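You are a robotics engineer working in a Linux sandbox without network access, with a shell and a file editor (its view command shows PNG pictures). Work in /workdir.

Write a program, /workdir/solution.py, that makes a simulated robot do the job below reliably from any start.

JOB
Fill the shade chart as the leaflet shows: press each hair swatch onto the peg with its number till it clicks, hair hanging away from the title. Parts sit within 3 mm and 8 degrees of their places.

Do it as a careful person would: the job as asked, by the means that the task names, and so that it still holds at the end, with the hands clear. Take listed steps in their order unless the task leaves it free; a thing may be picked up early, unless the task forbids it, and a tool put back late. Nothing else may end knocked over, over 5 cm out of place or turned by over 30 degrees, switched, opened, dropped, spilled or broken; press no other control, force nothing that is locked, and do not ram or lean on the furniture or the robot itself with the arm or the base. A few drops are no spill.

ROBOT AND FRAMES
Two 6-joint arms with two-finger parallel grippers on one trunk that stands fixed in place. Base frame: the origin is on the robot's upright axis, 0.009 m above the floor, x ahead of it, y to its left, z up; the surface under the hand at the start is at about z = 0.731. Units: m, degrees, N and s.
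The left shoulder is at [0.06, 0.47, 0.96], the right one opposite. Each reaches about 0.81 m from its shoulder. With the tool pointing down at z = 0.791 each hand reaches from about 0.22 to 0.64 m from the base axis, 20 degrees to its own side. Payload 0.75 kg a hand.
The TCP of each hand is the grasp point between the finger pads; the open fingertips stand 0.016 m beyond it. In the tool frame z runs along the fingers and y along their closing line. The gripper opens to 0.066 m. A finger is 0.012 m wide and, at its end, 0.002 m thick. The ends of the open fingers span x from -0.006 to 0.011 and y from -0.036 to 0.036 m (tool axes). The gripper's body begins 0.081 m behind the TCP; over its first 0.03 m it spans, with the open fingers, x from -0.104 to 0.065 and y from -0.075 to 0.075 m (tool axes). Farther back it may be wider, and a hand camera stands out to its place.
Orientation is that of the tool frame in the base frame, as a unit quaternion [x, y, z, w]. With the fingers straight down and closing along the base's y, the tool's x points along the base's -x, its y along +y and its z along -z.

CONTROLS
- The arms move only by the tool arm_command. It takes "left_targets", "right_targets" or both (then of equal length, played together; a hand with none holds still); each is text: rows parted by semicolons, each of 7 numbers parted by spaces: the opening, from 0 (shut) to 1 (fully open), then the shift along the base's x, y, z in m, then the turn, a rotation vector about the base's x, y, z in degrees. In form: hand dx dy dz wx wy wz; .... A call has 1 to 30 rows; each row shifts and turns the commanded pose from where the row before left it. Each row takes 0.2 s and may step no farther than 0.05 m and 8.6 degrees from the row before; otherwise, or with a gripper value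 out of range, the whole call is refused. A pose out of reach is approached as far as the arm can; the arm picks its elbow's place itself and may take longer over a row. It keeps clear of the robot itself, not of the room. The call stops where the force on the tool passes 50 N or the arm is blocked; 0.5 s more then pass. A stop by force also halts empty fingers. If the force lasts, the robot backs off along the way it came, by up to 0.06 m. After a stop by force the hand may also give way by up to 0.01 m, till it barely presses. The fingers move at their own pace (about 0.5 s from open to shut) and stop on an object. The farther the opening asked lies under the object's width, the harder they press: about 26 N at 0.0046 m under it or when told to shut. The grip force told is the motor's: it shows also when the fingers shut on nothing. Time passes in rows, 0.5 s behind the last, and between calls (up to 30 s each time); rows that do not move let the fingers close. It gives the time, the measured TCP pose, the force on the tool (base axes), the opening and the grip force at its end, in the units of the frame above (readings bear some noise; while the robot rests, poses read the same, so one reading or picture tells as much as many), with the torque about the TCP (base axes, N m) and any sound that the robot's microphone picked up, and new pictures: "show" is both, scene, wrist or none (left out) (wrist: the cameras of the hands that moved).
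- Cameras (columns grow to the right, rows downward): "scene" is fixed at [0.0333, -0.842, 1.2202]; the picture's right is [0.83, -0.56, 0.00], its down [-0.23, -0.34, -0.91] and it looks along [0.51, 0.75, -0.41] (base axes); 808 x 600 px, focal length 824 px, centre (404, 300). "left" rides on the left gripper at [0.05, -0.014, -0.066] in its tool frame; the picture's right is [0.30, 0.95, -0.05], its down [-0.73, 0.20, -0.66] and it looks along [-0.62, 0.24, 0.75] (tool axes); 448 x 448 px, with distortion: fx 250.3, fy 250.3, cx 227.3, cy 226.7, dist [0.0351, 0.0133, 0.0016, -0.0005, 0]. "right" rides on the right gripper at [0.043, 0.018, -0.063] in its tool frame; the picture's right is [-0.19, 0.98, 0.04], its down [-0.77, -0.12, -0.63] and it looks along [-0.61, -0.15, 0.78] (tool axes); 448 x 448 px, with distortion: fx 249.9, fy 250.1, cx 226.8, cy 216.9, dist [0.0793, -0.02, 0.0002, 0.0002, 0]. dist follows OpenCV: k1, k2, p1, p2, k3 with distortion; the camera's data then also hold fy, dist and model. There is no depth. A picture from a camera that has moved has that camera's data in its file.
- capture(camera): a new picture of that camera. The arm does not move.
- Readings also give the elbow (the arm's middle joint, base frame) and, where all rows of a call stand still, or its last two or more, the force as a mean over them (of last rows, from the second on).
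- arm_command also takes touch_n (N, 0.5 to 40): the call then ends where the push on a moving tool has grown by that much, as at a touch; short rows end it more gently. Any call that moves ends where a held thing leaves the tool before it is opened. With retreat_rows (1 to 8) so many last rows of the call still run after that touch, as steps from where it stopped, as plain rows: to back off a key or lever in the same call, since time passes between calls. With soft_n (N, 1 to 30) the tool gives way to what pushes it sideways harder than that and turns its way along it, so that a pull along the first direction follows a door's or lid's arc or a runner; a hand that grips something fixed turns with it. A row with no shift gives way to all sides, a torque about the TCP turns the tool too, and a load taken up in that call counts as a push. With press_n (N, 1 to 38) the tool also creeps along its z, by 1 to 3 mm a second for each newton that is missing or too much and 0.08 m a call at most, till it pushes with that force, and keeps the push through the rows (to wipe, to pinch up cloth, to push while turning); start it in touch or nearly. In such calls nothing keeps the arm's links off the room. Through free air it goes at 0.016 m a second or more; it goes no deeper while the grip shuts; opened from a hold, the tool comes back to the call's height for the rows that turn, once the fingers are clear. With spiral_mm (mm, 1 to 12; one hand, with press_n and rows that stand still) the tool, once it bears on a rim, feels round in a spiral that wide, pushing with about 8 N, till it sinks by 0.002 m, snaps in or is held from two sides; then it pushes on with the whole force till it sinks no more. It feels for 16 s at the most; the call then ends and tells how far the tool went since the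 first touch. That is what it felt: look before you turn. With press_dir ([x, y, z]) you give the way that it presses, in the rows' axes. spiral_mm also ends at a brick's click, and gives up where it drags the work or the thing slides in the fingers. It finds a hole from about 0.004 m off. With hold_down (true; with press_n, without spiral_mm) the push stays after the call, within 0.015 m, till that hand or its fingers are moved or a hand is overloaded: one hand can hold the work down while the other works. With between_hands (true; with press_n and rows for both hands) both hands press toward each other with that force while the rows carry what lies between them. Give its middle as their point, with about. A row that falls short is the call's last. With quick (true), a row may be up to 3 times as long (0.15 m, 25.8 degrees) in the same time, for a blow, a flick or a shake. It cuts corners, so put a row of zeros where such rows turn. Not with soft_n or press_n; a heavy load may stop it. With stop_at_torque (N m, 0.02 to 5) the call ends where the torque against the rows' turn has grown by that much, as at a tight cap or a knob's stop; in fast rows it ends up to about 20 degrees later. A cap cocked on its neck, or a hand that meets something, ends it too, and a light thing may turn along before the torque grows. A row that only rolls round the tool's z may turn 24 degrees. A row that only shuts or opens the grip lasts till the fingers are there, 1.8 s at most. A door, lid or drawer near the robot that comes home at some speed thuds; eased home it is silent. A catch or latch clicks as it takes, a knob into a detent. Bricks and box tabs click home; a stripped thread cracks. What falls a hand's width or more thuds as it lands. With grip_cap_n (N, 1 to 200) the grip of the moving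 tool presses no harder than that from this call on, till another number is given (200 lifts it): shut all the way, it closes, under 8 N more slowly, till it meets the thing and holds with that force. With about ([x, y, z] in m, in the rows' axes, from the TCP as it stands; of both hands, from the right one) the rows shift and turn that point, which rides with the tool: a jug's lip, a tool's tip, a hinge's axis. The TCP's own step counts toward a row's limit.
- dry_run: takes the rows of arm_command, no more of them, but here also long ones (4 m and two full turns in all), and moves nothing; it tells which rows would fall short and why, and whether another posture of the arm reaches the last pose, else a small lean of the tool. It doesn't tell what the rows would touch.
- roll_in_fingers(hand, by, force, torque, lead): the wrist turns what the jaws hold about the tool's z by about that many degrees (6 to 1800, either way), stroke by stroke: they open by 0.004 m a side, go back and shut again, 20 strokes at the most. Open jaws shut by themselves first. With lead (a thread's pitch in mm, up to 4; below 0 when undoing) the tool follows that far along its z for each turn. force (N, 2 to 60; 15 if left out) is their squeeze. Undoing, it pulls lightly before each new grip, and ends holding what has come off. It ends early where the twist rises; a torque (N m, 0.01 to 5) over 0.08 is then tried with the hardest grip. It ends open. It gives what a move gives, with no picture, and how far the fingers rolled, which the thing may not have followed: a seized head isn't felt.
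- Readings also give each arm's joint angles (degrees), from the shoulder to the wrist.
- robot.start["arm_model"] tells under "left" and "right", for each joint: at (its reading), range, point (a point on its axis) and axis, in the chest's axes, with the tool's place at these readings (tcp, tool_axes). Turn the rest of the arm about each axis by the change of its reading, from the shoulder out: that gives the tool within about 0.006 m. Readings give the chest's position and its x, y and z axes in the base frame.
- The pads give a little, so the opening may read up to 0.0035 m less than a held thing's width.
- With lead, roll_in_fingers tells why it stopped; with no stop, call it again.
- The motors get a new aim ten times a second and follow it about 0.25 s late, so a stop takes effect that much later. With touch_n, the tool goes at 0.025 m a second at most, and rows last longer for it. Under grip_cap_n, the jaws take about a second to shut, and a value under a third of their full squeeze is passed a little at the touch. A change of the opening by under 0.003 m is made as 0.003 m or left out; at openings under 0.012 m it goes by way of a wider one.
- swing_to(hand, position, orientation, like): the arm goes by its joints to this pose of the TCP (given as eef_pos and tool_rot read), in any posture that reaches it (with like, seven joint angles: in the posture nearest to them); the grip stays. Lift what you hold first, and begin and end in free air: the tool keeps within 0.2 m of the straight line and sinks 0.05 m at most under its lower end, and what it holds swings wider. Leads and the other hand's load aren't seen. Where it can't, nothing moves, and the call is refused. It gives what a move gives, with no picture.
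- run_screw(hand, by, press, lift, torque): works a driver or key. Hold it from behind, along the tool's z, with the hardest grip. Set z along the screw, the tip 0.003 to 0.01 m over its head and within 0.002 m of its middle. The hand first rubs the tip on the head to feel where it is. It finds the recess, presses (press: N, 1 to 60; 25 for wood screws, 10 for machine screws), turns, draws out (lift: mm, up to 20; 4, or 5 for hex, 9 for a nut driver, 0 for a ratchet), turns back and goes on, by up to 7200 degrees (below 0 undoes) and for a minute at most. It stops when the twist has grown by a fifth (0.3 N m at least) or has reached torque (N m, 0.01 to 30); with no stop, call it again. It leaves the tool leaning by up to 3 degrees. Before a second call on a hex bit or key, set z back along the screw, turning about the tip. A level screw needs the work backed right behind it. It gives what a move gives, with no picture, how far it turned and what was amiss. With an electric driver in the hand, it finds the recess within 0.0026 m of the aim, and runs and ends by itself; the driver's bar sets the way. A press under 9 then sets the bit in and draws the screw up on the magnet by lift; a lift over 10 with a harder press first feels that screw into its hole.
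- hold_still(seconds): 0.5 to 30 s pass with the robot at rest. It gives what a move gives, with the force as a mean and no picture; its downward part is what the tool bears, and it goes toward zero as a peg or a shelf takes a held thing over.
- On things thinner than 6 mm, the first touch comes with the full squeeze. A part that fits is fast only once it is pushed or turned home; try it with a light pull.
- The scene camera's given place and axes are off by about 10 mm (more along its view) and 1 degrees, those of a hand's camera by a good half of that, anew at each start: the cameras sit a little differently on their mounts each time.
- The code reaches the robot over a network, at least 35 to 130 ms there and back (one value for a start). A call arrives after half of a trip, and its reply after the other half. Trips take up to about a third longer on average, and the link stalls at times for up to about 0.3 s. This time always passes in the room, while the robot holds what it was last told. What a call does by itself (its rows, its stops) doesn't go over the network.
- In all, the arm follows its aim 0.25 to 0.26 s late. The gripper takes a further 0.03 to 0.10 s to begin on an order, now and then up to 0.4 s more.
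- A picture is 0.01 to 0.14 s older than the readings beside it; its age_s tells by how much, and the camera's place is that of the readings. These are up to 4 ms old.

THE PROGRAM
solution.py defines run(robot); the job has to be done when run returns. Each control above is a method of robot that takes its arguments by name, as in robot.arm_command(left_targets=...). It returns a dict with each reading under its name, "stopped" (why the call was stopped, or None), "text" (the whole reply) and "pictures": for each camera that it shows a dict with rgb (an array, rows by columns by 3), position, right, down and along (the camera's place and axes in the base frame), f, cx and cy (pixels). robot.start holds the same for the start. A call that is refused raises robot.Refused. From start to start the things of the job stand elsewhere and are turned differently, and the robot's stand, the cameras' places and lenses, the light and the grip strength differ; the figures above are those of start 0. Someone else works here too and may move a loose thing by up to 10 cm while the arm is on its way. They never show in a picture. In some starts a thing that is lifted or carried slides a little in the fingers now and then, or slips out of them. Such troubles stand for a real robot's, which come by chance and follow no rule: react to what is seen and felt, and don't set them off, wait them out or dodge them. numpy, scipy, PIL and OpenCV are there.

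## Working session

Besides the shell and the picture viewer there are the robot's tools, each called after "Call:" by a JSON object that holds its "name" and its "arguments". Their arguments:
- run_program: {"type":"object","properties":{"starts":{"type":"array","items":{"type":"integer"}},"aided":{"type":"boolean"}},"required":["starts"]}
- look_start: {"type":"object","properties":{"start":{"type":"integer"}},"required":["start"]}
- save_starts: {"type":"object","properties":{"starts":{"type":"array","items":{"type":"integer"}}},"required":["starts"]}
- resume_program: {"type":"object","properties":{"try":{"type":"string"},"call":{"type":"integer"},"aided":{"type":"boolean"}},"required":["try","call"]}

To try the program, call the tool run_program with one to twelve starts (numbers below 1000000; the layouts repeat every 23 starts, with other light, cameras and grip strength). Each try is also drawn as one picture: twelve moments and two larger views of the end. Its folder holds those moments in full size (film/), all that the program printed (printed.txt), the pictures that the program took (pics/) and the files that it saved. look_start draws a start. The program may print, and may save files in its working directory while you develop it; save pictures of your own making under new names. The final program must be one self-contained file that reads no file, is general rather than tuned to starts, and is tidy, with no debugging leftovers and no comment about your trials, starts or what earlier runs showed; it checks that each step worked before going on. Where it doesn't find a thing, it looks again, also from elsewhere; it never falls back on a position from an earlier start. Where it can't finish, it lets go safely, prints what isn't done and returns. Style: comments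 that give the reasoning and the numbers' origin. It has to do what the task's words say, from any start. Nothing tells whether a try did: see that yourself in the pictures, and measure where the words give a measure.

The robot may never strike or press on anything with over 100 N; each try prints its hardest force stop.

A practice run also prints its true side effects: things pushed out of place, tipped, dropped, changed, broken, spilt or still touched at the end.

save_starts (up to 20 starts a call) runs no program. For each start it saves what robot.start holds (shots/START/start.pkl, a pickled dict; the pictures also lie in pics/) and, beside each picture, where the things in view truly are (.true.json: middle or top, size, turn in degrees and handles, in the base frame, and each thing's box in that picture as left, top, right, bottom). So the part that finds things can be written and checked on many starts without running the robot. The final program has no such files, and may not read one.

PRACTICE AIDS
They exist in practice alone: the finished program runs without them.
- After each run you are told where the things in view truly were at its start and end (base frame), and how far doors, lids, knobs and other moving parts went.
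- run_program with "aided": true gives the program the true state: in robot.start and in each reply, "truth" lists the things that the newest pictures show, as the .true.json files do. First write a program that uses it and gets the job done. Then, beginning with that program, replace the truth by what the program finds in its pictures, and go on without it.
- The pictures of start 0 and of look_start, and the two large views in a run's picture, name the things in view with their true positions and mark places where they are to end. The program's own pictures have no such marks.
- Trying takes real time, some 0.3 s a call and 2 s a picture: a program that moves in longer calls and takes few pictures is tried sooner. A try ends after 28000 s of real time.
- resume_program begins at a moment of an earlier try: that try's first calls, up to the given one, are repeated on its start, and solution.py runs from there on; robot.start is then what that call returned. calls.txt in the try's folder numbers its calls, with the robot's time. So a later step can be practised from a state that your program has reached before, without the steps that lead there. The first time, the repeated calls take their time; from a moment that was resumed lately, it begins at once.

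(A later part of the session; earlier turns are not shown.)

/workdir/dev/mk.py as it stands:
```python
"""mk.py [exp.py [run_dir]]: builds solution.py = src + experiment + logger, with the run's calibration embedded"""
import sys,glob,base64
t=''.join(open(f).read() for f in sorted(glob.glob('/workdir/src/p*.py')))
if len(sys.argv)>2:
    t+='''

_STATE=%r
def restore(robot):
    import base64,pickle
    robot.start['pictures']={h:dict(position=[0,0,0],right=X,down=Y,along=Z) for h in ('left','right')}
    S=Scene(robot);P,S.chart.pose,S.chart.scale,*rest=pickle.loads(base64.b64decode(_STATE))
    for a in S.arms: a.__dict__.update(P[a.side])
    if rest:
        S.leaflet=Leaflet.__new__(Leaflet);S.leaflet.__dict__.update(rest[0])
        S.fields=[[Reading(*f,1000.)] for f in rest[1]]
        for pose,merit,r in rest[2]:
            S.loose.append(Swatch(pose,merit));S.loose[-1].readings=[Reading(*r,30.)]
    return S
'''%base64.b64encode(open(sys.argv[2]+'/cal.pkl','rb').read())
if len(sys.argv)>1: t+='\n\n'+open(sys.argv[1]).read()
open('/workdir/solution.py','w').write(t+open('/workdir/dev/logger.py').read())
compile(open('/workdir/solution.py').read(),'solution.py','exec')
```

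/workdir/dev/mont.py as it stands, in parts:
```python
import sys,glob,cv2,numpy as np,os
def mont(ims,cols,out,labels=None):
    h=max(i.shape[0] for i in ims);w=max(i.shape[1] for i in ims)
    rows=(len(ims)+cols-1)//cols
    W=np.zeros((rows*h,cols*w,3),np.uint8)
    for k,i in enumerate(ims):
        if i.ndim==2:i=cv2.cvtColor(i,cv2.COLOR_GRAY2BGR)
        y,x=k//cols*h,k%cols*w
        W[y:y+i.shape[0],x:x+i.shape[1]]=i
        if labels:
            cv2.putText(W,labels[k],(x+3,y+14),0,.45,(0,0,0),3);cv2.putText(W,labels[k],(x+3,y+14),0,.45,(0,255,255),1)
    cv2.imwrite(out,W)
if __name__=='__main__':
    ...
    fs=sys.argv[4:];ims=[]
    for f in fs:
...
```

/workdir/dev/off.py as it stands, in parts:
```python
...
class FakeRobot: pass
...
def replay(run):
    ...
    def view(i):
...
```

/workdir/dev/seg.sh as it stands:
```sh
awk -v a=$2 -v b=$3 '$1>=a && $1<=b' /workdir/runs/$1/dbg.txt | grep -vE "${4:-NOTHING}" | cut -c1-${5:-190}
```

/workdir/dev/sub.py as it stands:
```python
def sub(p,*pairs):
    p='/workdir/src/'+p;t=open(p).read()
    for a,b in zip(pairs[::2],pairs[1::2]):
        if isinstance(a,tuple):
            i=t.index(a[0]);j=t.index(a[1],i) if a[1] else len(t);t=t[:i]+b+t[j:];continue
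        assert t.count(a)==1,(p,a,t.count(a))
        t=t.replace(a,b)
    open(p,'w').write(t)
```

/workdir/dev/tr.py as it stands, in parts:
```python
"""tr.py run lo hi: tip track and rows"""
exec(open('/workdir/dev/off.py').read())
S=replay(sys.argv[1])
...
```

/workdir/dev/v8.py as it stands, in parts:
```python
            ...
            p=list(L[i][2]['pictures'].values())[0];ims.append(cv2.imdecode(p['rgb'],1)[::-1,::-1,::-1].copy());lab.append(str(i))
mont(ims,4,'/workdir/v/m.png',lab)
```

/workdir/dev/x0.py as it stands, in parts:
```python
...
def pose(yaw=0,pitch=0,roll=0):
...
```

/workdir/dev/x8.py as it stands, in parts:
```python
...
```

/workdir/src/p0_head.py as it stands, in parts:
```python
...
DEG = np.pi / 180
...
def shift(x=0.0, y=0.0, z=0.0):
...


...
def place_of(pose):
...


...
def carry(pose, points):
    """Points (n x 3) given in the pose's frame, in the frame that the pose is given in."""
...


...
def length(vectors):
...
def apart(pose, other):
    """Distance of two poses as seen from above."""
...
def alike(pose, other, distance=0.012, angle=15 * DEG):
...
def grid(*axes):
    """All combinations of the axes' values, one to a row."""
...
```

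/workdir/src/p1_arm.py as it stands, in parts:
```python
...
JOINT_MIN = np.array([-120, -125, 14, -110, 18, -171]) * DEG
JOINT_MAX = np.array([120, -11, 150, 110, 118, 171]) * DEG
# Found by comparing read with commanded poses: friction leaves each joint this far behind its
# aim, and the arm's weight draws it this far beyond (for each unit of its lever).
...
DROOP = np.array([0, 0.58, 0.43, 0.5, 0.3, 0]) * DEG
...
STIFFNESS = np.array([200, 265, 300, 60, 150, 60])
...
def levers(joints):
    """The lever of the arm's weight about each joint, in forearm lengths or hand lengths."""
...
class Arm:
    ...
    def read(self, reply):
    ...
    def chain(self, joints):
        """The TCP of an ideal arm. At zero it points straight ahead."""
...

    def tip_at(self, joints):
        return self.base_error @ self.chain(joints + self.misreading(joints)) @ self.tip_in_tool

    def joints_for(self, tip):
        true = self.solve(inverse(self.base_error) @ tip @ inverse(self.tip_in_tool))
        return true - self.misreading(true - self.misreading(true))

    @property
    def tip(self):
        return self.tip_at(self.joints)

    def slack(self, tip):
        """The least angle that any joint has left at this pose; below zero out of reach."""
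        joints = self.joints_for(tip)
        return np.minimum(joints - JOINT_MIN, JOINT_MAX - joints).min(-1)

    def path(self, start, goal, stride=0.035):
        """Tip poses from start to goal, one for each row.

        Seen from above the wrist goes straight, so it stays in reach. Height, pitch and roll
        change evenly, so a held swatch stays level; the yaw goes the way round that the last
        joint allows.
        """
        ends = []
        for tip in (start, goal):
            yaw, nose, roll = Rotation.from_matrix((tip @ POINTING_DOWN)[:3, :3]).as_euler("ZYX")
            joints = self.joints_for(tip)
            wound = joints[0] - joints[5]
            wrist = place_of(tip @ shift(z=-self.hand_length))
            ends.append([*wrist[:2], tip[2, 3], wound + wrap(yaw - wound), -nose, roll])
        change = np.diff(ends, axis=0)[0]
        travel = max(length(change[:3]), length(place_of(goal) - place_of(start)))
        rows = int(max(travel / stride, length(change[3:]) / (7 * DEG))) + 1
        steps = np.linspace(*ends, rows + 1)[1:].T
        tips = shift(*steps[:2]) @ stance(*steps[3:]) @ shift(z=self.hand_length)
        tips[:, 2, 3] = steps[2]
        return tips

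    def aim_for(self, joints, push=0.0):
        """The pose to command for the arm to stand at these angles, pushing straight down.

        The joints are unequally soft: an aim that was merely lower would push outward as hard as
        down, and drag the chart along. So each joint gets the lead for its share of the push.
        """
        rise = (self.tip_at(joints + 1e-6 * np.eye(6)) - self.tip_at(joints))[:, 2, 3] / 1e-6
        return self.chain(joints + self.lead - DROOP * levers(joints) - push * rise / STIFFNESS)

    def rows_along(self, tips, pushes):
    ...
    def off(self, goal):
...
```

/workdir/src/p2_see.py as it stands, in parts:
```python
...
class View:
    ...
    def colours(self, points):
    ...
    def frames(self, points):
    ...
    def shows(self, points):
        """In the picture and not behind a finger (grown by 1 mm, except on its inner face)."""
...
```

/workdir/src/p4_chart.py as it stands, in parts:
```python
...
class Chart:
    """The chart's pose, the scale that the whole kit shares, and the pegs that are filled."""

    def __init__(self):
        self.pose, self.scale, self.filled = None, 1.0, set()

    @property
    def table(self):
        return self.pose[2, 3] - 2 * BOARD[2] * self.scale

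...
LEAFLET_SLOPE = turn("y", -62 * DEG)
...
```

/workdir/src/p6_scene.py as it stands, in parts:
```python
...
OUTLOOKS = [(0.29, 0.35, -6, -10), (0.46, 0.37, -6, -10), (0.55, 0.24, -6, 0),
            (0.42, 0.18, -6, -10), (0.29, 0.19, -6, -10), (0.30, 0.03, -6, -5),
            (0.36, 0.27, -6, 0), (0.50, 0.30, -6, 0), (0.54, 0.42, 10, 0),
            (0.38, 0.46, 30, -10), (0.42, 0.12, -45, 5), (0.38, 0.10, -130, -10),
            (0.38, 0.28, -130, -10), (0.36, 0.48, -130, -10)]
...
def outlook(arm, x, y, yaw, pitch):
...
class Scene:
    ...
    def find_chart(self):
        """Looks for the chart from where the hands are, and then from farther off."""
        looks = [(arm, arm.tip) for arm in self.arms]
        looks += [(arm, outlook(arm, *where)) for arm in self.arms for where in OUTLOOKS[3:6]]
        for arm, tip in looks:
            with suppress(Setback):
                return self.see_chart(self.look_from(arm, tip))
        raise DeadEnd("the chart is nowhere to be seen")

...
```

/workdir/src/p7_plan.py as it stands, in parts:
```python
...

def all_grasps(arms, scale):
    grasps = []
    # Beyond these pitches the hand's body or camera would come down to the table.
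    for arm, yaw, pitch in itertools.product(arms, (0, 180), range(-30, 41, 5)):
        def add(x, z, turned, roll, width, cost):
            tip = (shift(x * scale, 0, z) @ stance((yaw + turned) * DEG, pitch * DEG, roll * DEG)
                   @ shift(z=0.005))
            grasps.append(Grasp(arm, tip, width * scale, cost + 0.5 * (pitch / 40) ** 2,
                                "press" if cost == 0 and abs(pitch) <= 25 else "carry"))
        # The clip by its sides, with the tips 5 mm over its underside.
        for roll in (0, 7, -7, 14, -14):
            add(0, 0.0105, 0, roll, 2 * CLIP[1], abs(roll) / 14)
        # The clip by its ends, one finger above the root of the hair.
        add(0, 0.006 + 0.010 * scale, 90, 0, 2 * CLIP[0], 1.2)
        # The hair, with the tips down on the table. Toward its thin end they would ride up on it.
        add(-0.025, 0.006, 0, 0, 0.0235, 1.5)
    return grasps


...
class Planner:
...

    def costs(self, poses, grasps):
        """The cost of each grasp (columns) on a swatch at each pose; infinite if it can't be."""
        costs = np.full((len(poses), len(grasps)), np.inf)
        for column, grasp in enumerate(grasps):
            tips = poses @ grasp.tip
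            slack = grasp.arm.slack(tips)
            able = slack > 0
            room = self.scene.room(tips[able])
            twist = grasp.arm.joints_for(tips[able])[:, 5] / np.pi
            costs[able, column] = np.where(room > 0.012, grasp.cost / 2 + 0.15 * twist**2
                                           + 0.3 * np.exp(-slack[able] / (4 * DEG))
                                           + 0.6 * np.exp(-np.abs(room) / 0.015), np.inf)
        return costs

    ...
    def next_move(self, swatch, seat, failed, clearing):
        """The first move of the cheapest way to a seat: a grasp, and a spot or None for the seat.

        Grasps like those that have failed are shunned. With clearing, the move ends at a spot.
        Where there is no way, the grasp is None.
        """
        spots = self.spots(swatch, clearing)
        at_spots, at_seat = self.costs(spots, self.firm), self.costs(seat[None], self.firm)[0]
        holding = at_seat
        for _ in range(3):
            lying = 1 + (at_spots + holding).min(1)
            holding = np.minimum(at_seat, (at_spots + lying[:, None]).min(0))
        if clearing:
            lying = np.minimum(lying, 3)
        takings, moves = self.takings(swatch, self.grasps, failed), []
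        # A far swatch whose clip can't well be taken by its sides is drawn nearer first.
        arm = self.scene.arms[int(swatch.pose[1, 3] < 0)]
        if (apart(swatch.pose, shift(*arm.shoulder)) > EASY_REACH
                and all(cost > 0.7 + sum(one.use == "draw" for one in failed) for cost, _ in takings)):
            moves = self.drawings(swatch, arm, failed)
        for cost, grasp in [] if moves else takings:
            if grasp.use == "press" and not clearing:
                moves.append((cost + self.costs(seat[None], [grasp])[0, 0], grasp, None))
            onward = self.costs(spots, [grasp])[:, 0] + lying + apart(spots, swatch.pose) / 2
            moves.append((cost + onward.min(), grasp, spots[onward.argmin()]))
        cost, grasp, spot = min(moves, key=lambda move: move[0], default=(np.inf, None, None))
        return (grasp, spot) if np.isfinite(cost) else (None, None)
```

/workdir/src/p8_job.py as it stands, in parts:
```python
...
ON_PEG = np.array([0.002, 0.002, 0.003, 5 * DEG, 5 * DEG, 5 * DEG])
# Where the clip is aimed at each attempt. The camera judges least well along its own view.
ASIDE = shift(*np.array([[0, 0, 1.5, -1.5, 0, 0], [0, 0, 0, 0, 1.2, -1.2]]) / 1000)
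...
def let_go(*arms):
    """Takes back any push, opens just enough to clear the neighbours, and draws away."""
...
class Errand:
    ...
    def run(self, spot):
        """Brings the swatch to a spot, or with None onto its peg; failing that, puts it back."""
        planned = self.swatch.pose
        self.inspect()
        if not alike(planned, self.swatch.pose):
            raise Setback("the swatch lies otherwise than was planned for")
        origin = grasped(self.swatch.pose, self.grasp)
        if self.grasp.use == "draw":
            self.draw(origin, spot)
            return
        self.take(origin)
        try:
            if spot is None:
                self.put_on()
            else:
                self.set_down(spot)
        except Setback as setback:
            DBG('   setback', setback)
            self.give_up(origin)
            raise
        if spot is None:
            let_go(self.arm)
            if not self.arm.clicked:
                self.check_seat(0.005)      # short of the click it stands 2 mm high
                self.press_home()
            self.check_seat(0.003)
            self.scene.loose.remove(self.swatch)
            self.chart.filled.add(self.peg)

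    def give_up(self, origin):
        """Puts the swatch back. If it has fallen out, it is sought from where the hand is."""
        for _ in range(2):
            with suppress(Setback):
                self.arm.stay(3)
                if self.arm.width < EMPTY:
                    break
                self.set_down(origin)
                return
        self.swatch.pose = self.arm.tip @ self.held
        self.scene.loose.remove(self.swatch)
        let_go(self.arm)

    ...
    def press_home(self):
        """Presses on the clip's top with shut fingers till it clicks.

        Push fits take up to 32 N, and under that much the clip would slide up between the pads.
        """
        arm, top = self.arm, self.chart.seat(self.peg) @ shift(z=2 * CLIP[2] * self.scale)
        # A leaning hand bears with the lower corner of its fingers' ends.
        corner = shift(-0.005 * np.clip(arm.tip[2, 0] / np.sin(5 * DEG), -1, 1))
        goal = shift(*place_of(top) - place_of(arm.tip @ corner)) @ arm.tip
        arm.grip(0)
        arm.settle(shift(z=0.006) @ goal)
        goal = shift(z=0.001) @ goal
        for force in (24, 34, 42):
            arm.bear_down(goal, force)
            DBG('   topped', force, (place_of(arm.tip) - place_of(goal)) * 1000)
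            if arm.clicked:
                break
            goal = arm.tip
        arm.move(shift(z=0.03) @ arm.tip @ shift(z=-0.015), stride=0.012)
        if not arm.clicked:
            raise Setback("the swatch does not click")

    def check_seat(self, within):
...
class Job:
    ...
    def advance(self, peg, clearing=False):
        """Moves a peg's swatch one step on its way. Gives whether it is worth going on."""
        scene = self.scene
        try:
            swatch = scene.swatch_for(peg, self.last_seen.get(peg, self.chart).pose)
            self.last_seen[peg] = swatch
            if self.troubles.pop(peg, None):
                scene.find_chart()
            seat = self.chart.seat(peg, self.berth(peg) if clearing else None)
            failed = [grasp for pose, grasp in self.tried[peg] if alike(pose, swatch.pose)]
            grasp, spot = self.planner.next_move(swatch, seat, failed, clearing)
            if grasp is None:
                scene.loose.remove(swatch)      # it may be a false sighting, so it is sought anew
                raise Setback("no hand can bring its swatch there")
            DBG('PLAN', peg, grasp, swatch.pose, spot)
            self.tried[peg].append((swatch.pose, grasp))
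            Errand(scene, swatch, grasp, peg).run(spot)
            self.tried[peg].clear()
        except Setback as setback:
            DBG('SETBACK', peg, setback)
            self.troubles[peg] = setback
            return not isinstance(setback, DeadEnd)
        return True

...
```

```bash
cd /workdir && cat > /tmp/e.py <<'EOF'
exec(open('/workdir/dev/sub.py').read())
sub('p1_arm.py',
'''# Found by comparing read''','''# No aim may lie beyond the shoulder's very end: the rest of its call would be left out.
SHOULDER_END = -9.3 * DEG
# Found by comparing read''',
'''        return self.chain(joints + self.lead - DROOP * levers(joints) - push * rise / STIFFNESS)
''','''        aim = joints + self.lead - DROOP * levers(joints) - push * rise / STIFFNESS
        aim[1] = min(aim[1], SHOULDER_END)
        return self.chain(aim)
''',
('    def slack(self, tip):','    def path('),
'''    def slack(self, tip, push=0.0):
        """The least angle that any joint has left at this pose; below zero out of reach.

        To push down, the shoulder's aim has to be farther on than the shoulder itself.
        """
        joints = self.joints_for(tip)
        joints[..., 1] += push * apart(tip, shift(*self.shoulder)) / STIFFNESS[1]
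        return np.minimum(joints - JOINT_MIN, JOINT_MAX - joints).min(-1)

''')
sub('p7_plan.py',
'def costs(self, poses, grasps):','def costs(self, poses, grasps, push=0.0):',
'grasp.arm.slack(tips)','grasp.arm.slack(tips, push)',
'''        at_spots, at_seat = self.costs(spots, self.firm), self.costs(seat[None], self.firm)[0]
''','''        at_spots = self.costs(spots, self.firm)
        at_seat = self.costs(seat[None], self.firm, TOP_PUSHES[0])[0]
''',
'''                moves.append((cost + self.costs(seat[None], [grasp])[0, 0], grasp, None))
''','''                pressing = self.costs(seat[None], [grasp], TOP_PUSHES[0])[0, 0]
                moves.append((cost + pressing, grasp, None))
''',
'''

def all_grasps''','''TOP_PUSHES = (24, 34, 42)   # N on a clip's top; push fits take up to 32 N, and friction eats some


def all_grasps''')
sub('p4_chart.py',
('    """The chart\'s pose, the scale','    @property'),
'''    """The chart's pose, the scale that the whole kit shares, and the state of its pegs."""

    def __init__(self):
        self.pose, self.scale = None, 1.0
        self.clicked = set()    # pegs whose swatch has been heard to click
        self.filled = set()     # those of them on which it has also been seen

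''')
sub('p6_scene.py',
('        """Looks for the chart from where','        for arm, tip in looks:'),
'''        """Looks for the chart from where the nearer hand is, and then from elsewhere."""
        arms = sorted(self.arms, key=lambda arm: apart(arm.tip, self.chart.pose))
        looks = [(arms[0], arms[0].tip)]
        looks += [(arm, outlook(arm, *where)) for arm in arms for where in OUTLOOKS[3:6]]
''')
sub('p8_job.py',
'for force in (24, 34, 42):','for force in TOP_PUSHES:',
('            let_go(self.arm)\n            if not self.arm.clicked:','    def give_up'),
'''            self.scene.loose.remove(self.swatch)    # should a check fail, it is sought anew
            let_go(self.arm)
            if not self.arm.clicked:
                self.check_seat(0.005)      # short of the click it stands 2 mm high
                self.press_home()
            self.chart.clicked.add(self.peg)
            self.check_seat(0.003)
            self.chart.filled.add(self.peg)

''',
'''                scene.find_chart()
            seat = self''','''                scene.find_chart()
            if peg in self.chart.clicked and alike(swatch.pose, self.chart.seat(peg)):
                scene.loose.remove(swatch)      # it is home after all, and mustn't be pulled at
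                self.chart.filled.add(peg)
                return False
            seat = self''')
EOF
python3 /tmp/e.py; bash dev/seg.sh 026_start50 218 262 'approach|settle' 150;  bash dev/seg.sh 026_start50 296 385 'approach|grip' 150
```

```text
218 396s    grip 0 0
218 396s SETBACK injected drop <389 106 792 178d>
218 396s    setback the held thing left the tool
221 400s    grip 13 13
222 401s SETBACK 4 the held thing left the tool
226 411s    chart [ 0.4  0.7  0.2  0.1 -0.2  0.1]
226 411s PLAN 4 L(0,0) <387 119 747 12d> None
228 417s    inspect 1.19 [ 0.7 -0.2  0.   0.   0.   1.2]
231 422s    grip 0 25.5
233 425s    grip 38.5 38.5
234 426s SETBACK 4 the fingers did not close on it
236 428s    chart [-0.9 -1.1  0.   0.5  0.4 -0. ]
236 428s PLAN 4 L(180,0) <388 119 747 13d> None
238 435s    inspect 1.59 [ -0.1  -3.4   6.  -20.6  -0.    3. ]
241 440s    grip 0 24.4
243 443s    grip 37.4 37.4
244 445s SETBACK 4 the fingers did not close on it
246 446s    chart [ 1.4  0.4  0.3 -0.  -0.3  0.1]
246 446s PLAN 4 L(90,0) <389 115 753 16d> <410 200 732 0d>
248 451s    inspect 1.72 [-1.5 -1.  -0.3  0.4  0.  -1.5]
253 459s    grip 0 15.6
260 469s    grip 28.6 29.1
261 471s PLAN 4 L(0,0) <412 198 732 -0d> None
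296 526s SETBACK 5 the held thing left the tool
303 538s    chart [-0.2  0.  -0.3 -0.2  0.   0.1]
303 538s PLAN 5 R(180,-10) <475 -227 732 -124d> None
305 542s    inspect 1.81 [-0.1 -0.   0.   0.   0.  -0.2]
306 544s    settle 1 [-2.2 -0.8 -1. ]
307 546s    settle 1 [1.5 0.1 0.7]
311 553s    in_hand 0.952 [-1.3  0.   0.2 -0.  -1.5  0. ]
311 553s    chart [ 1.6 -0.2  1.   0.   0.1  0. ]
312 555s    settle 1 [0.8 0.4 0.4]
313 555s    in_hand 0.956 [ 0.4  0.  -0.1  0.  -1.9 -0. ]
313 555s    chart [-0.2 -0.1  0.7 -0.   0.1  0. ]
315 558s    settle 2 [0.6 0.7 0.1]
316 561s    pressed 8 [ 1.9  3.   7.5  0.9 -0.7 -0.2]
319 564s    in_hand 0.959 [ 0.   0.1 -0.1  0.  -0.   0.2]
319 564s    chart [0.1 0.  0.7 0.  0.1 0. ]
320 565s    settle 1 [1.2 1.  1. ]
321 565s    in_hand 0.958 [-0.2 -0.  -0.1 -0.1  0.7  0. ]
321 565s    chart [ 0.1  0.   0.7 -0.   0.1  0. ]
325 570s    settle 4 [-1.  -1.8 -0.8]
326 573s    pressed 8 [ 1.3  1.6  7.3  0.1 -0.6  0.3]
329 576s    in_hand 0.958 [ 0.  -0.   0.1 -0.   0.1  0. ]
329 576s    chart [ 0.1 -0.2  0.9 -0.   0.1 -0. ]
330 577s    settle 1 [-0.1  0.8  0.9]
331 577s    in_hand 0.956 [ 0.1  0.   0.   0.1 -0.4  0. ]
331 577s    chart [-0.4 -0.1  0.9 -0.  -0.  -0.1]
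332 579s    settle 1 [-0.2 -0.  -0.7]
333 582s    pressed 8 [ 1.2  1.1  6.5 -0.2 -0.1 -0. ]
336 585s    in_hand 0.952 [ 0.1 -0.   0.1 -0.   0.3 -0. ]
336 585s    chart [ 0.1  0.3  0.8 -0.   0.   0. ]
338 588s    settle 2 [0.5 1.  0.6]
339 588s    in_hand 0.954 [ 0.  -0.  -0.  -0.  -0.2  0.1]
339 588s    chart [ 0.  -0.1  0.7 -0.   0.1 -0.1]
343 592s    settle 4 [-0.2  0.8 -2.2]
344 595s    pressed 8 [-2.1  0.1  7.5  0.1  0.  -0.1]
347 598s    in_hand 0.955 [ 0.1 -0.  -0.  -0.1 -0.3  0.1]
347 598s    chart [-0.1  0.1  1.1 -0.   0.1 -0. ]
349 601s    settle 2 [ 1.  -0.6  0.3]
350 601s    in_hand 0.955 [-0.1  0.   0.1 -0.   0.3  0.1]
350 601s    chart [ 0.  -0.2  1.1  0.   0.1  0. ]
352 604s    settle 2 [ 0.5  0.7 -0.2]
353 607s    pressed 8 [ 0.4  2.8  7.8  0.5 -0.5  0. ]
356 610s    in_hand 0.957 [-0.1  0.  -0.1  0.  -0.   0. ]
356 610s    chart [-0.   0.1  0.7  0.   0.1  0.1]
357 612s    settle 1 [1.8 0.4 0.3]
358 612s    in_hand 0.954 [ 0.  -0.1  0.1 -0.   0.1 -0. ]
358 612s    chart [0.2 0.  0.9 0.  0.1 0. ]
359 613s    settle 1 [ 0.3 -0.2 -1.6]
360 616s     ['heard: snap']
360 616s    pressed 8 [ 0.3 -0.4  1.3 -0.   0.3  0.3]
365 622s    chart [-1.  -1.4  0.7 -0.1 -0.  -0.4]
365 622s    seated 0.987 [ 0.2  0.   0.   0.   0.4 -0.1]
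365 622s PLAN 6 L(180,-5) <379 289 732 164d> None
368 632s    inspect 1.66 [ 0.4 -0.1  0.   0.   0.   0. ]
369 634s    settle 1 [ 1.2 -1.4  1.1]
370 635s    settle 1 [-0.3  1.2  0.5]
374 644s    in_hand 0.827 [-0.9 -0.1 -0.1  0.   0.1 -0.3]
374 644s    chart [ 0.1  0.5 -0.1 -0.  -0.1 -0.1]
376 647s    settle 2 [1.  0.5 0.1]
377 647s    in_hand 0.815 [-0.2 -0.   0.  -0.   0.8 -0.1]
377 647s    chart [ 0.1  0.1  0.2 -0.1 -0.1 -0. ]
381 651s    settle 4 [ 0.4  0.  -2.4]
382 654s    pressed 8 [-0.3  0.7  5.3 -0.2  0.2  0.3]
385 657s    in_hand 0.861 [-0.1 -0.  -0.2  0.  -0.3  0. ]
385 657s    chart [ 0.1 -0.1  0.1 -0.  -0.2  0.1]
```

```bash
cd /workdir && bash dev/seg.sh 026_start46 462 560 'approach|grip|settle' 150 | head -50
```

```text
462 876s    slid [-1.1 -0.4 -1.2  0.5 -0.1 -0.2] 0.0112 [-4.5, 5.3, 2.7]
462 876s    slid [-1.   0.7 -0.7 -0.2 -0.1  0.2] 0.0112 [-8.5, -5.5, 4.0]
470 890s    chart [ 0.7 -0.  -0.1  0.1  0.2  0.1]
470 890s PLAN 8 R(0,25) <554 -275 731 21d> None
473 898s    inspect 1.76 [ 0.6 -0.3  0.   0.   0.  -0.1]
479 908s    in_hand 0.961 [ 1.3 -0.4 -1.   0.  -4.6 -0.7]
479 908s    chart [-0.3 -0.1  0.4  0.2  0.2 -0.2]
482 912s    in_hand 0.927 [ 0.   0.  -0.   0.  -0.1  0. ]
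482 912s    chart [ 0.1 -0.1  0.1  0.3  0.2 -0. ]
482 912s    setback the peg is out of reach with the swatch held this way
489 924s SETBACK 8 the peg is out of reach with the swatch held this way
494 933s    chart [-2.2 -1.4  3.3  0.5  0.9  0.6]
494 933s PLAN 8 R(90,0) <554 -272 731 21d> <340 -40 731 -60d>
496 938s    inspect 1.81 [-0.7  0.6  0.   0.   0.   0.6]
503 950s SETBACK injected drop <390 -98 790 -129d>
503 950s    setback the held thing left the tool
507 956s SETBACK 8 the held thing left the tool
514 973s    chart [ 3.2  0.6 -0.4 -0.1 -0.  -0.6]
514 973s PLAN 8 L(0,25) <359 -113 731 -89d> None
517 984s    inspect 1.63 [-2.4  0.2  0.   0.   0.  -0.2]
525 999s SETBACK injected drop <459 18 792 173d>
525 999s    setback the held thing left the tool
529 1005s SETBACK 8 the held thing left the tool
535 1020s    chart [-1.5  0.7  0.8  0.  -0.   0.1]
535 1020s PLAN 8 L(0,15) <460 8 746 -19d> None
537 1023s    inspect 1.71 [-1.   0.1  0.   0.   0.  -0.2]
543 1032s    in_hand 0.937 [ 2.   0.2  0.   0.  -1.5  0.1]
543 1032s    chart [ 1.1  0.1 -0.   0.   0.  -0. ]
545 1034s    in_hand 0.928 [ 0.1  0.  -0.1  0.  -0.2  0.1]
545 1034s    chart [-0.1 -0.  -0.2  0.1  0.1 -0. ]
547 1039s    pressed 8 [ 0.8 -0.2  1.1  0.1 -0.2  0.1]
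548 1042s     ['heard: snap']
548 1042s    pressed 20 [ 0.5 -0.1 -0.2  0.3 -0.1  0.1]
553 1048s    chart [-0.4 -0.  -0.1  0.   0.1  0. ]
553 1048s    seated 0.971 [-0.2 -0.2 -0.  -0.1 -0.4  0. ]
553 1048s PLAN 9 R(0,5) <448 -319 731 -30d> None
556 1056s    inspect 1.39 [ 0.5 -1.   0.   0.   0.  -0.3]
```

```bash
cd /workdir && cat > /tmp/t.py <<'EOF'
exec(open('/workdir/dev/off.py').read())
ims=[];lab=[]
for run in ('026_start9','026_start46','026_start50','025_start57'):
    S=replay(run);Lf=S.leaflet;w=Lf.half_width
    pts=carry(Lf.pose@LEAFLET_SLOPE,grid(np.linspace(1.5*w,0,660),np.linspace(w,-w,880),[0])).reshape(660,880,3)
    acc=np.zeros((660,880,3));best=np.zeros((660,880))
    for i in S.caps:
        v=S.view(i)
        if not v.frames(pts[::20,::20]).any(): continue
        ray=place_of(v.pose)-pts;q=cv2.erode(v.shows(pts).astype(np.uint8),np.ones((15,15)))*(ray@(Lf.pose@LEAFLET_SLOPE)[:3,2])/length(ray)**3*(v.width>.06)
        k=q>best;acc[k]=v.colours(pts)[k];best[k]=q[k]
    ims.append(acc[...,::-1].astype(np.uint8).copy());lab.append(run)
mont(ims,2,'/workdir/v/m.png',lab)
EOF
python3 /tmp/t.py
```

```text
(no output)
```

View /workdir/v/m.png

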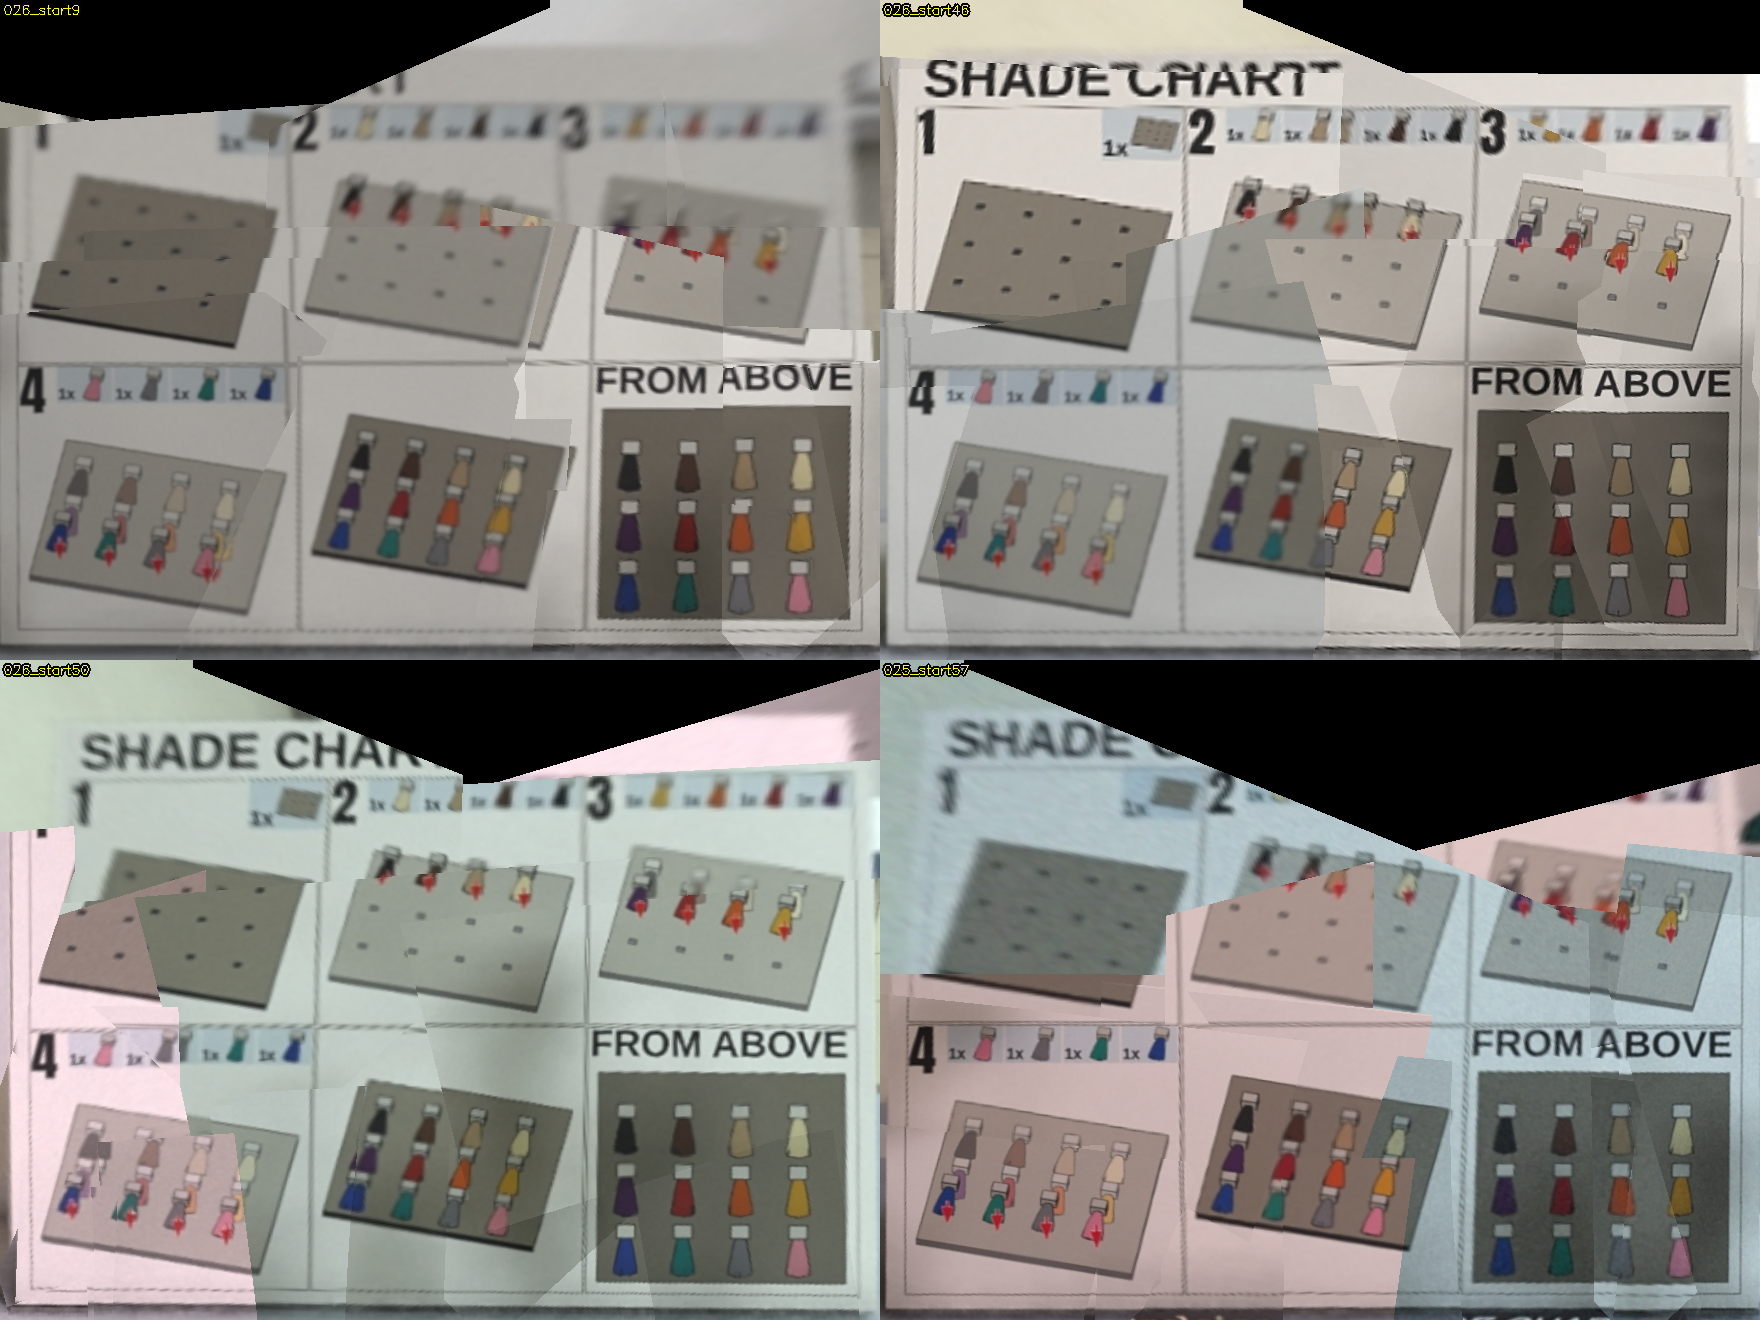

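```bash
cd /workdir && cat > /tmp/e.py <<'EOF'
exec(open('/workdir/dev/sub.py').read())
sub('p8_job.py',
('# Where the clip is aimed','EMPTY ='),
'''# Where the clip is aimed at each attempt. It slips on from about 1.3 mm off, which is also how
# much the arm scatters; the later attempts allow for an error of the camera as well.
ASIDE = shift(*np.array([[0, 0, 0, 1.5, -1.5, 0, 0, 0], [0, 0, 0, 0, 0, 1.2, -1.2, 0]]) / 1000)
''')
EOF
python3 /tmp/e.py; python3 dev/mk.py dev/x8.py; (OMP_NUM_THREADS=1 timeout 500 python3 dev/pl1.py 0 > /tmp/pl0.txt 2>&1 &); OMP_NUM_THREADS=1 timeout 500 python3 dev/pl1.py 1 > /tmp/pl1.txt 2>&1; sleep 5; cat /tmp/pl0.txt /tmp/pl1.txt | cut -c1-330
```

```text
1 15 9s 0:L(0,0) 1:R(0,-5)^L(0,0) 2:L(0,20) 3:R(0,5) 4:R(0,-5)^L(0,0) 5:L(180,0) 6:R(180,25)>R(0,10) 7:R(180,0) 8:L(0,0) 9:L(180,5) 10:L(0,10) 11:R(0,25)
3 19 13s clear1:R(180,0) clear5:R(0,0) 0:R(0,0)^L(0,5) 1:R(0,0)^L(0,15) 2:L(0,25)^R(0,5) 3:R(0,0) 4:L(0,20) 5:R(0,10) 6:L(0,15) 7:L(180,15)^R(0,0) 8:R(0,20)>L(0,0) 9:L(0,10) 10:L(0,25) 11:R(0,0)
5 17 12s clear0:L(180,-5) clear6:L(0,0) 0:L(0,0) 1:L(0,20) 2:R(180,-20) 3:R(0,5) 4:L(180,25) 5:L(0,0) 6:L(0,5) 7:R(0,10) 8:R(0,20)>L(0,0) 9:R(0,0)>L(0,5) 10:R(180,-15) 11:L(0,-5)>R(0,5)
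7 17 11s clear0:R(0,5) 0:R(0,0)^L(0,0) 1:L(180,-5) 2:R(180,-15) 3:L(0,0)^R(0,0) 4:L(0,20) 5:R(0,0)^L(0,0) 6:L(180,0) 7:R(180,0) 8:L(0,0) 9:L(0,0) 10:R(180,-10) 11:R(0,-15,r-7)>R(0,0)
9 17 11s 0:L(180,-5) 1:L(180,5) 2:R(0,20) 3:L(0,0)^R(0,5) 4:R(0,-5)^L(0,0) 5:L(0,0) 6:R(180,-5) 7:R(0,15) 8:R(0,0)>L(0,0) 9:L(0,0) 10:R(180,15)>R(180,-15) 11:L(0,15)>R(0,0)
11 26 16s clear3:L(0,5) clear9:L(180,-5) 0:R(180,15)^L(0,0) 1:R(10,45,DRAW-30)>R(0,30)^L(0,0) 2:R(10,35,DRAW-22)>R(0,20)^L(0,10) 3:L(0,0)^R(0,10) 4:R(0,-5)^L(0,0) 5:R(0,0)^L(0,0) 6:L(180,0) 7:L(0,0)^R(0,0) 8:R(0,5)>L(0,0) 9:L(180,-5) 10:L(180,10)>L(180,-10) 11:L(0,0)>R(0,10)
2 21 13s clear1:L(0,25) clear5:L(180,-5) 0:R(0,-5)^L(0,0) 1:L(0,5) 2:R(180,-15) 3:L(180,20)^R(0,0) 4:R(0,-5)^L(0,0) 5:L(0,0) 6:L(180,-5) 7:R(10,30,DRAW-23)>R(0,15) 8:R(0,15)>L(0,0) 9:R(180,-10)>L(0,5) 10:L(180,-15) 11:L(180,0)>R(0,5)
4 19 12s 0:R(0,-5)^L(0,0) 1:R(0,-5)^L(0,10) 2:L(0,0)^R(0,10) 3:R(0,0) 4:R(0,0)^L(0,0) 5:R(180,-10) 6:L(180,-10) 7:L(0,0)^R(0,0) 8:L(0,15,r-7)>L(0,0) 9:L(10,40,DRAW-20)>L(180,-25) 10:L(0,20) 11:R(0,0)
6 15 9s 0:R(0,-5)^L(0,5) 1:L(0,5) 2:R(0,20) 3:R(0,5) 4:R(0,5)^L(0,0) 5:L(0,20) 6:L(0,5) 7:R(90,35)>R(0,0) 8:L(0,0) 9:L(0,5) 10:L(0,25) 11:R(0,20)
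8 16 11s clear3:R(0,-5) 0:L(0,5) 1:L(180,20)>L(180,-15) 2:R(0,5) 3:R(0,0) 4:L(0,25) 5:R(0,10) 6:L(180,-10) 7:R(180,0) 8:R(180,0)>L(0,5) 9:L(0,15) 10:R(0,5) 11:L(180,0)>R(0,5)
10 18 12s 0:L(0,35)>L(0,0) 1:L(0,5) 2:L(180,-20) 3:R(0,0) 4:R(0,-5)^L(0,0) 5:R(0,0)^L(0,0) 6:L(180,15)>L(180,-5) 7:R(0,10) 8:R(180,-20)>L(0,5) 9:L(0,0) 10:R(0,10) 11:L(0,0)>R(0,0)
23 22 14s clear9:R(0,-5) 0:R(20,35,DRAW-20)>R(10,25,DRAW-28)>R(0,20)^L(0,10) 1:R(0,15) 2:L(0,-20)^R(0,0) 3:L(180,15)^R(0,0) 4:L(180,15) 5:R(0,0) 6:L(0,10)^R(0,0) 7:L(0,0)^R(0,0) 8:R(0,0)>L(0,10) 9:R(0,10) 10:R(0,0) 11:L(180,-5)>R(0,5)
```

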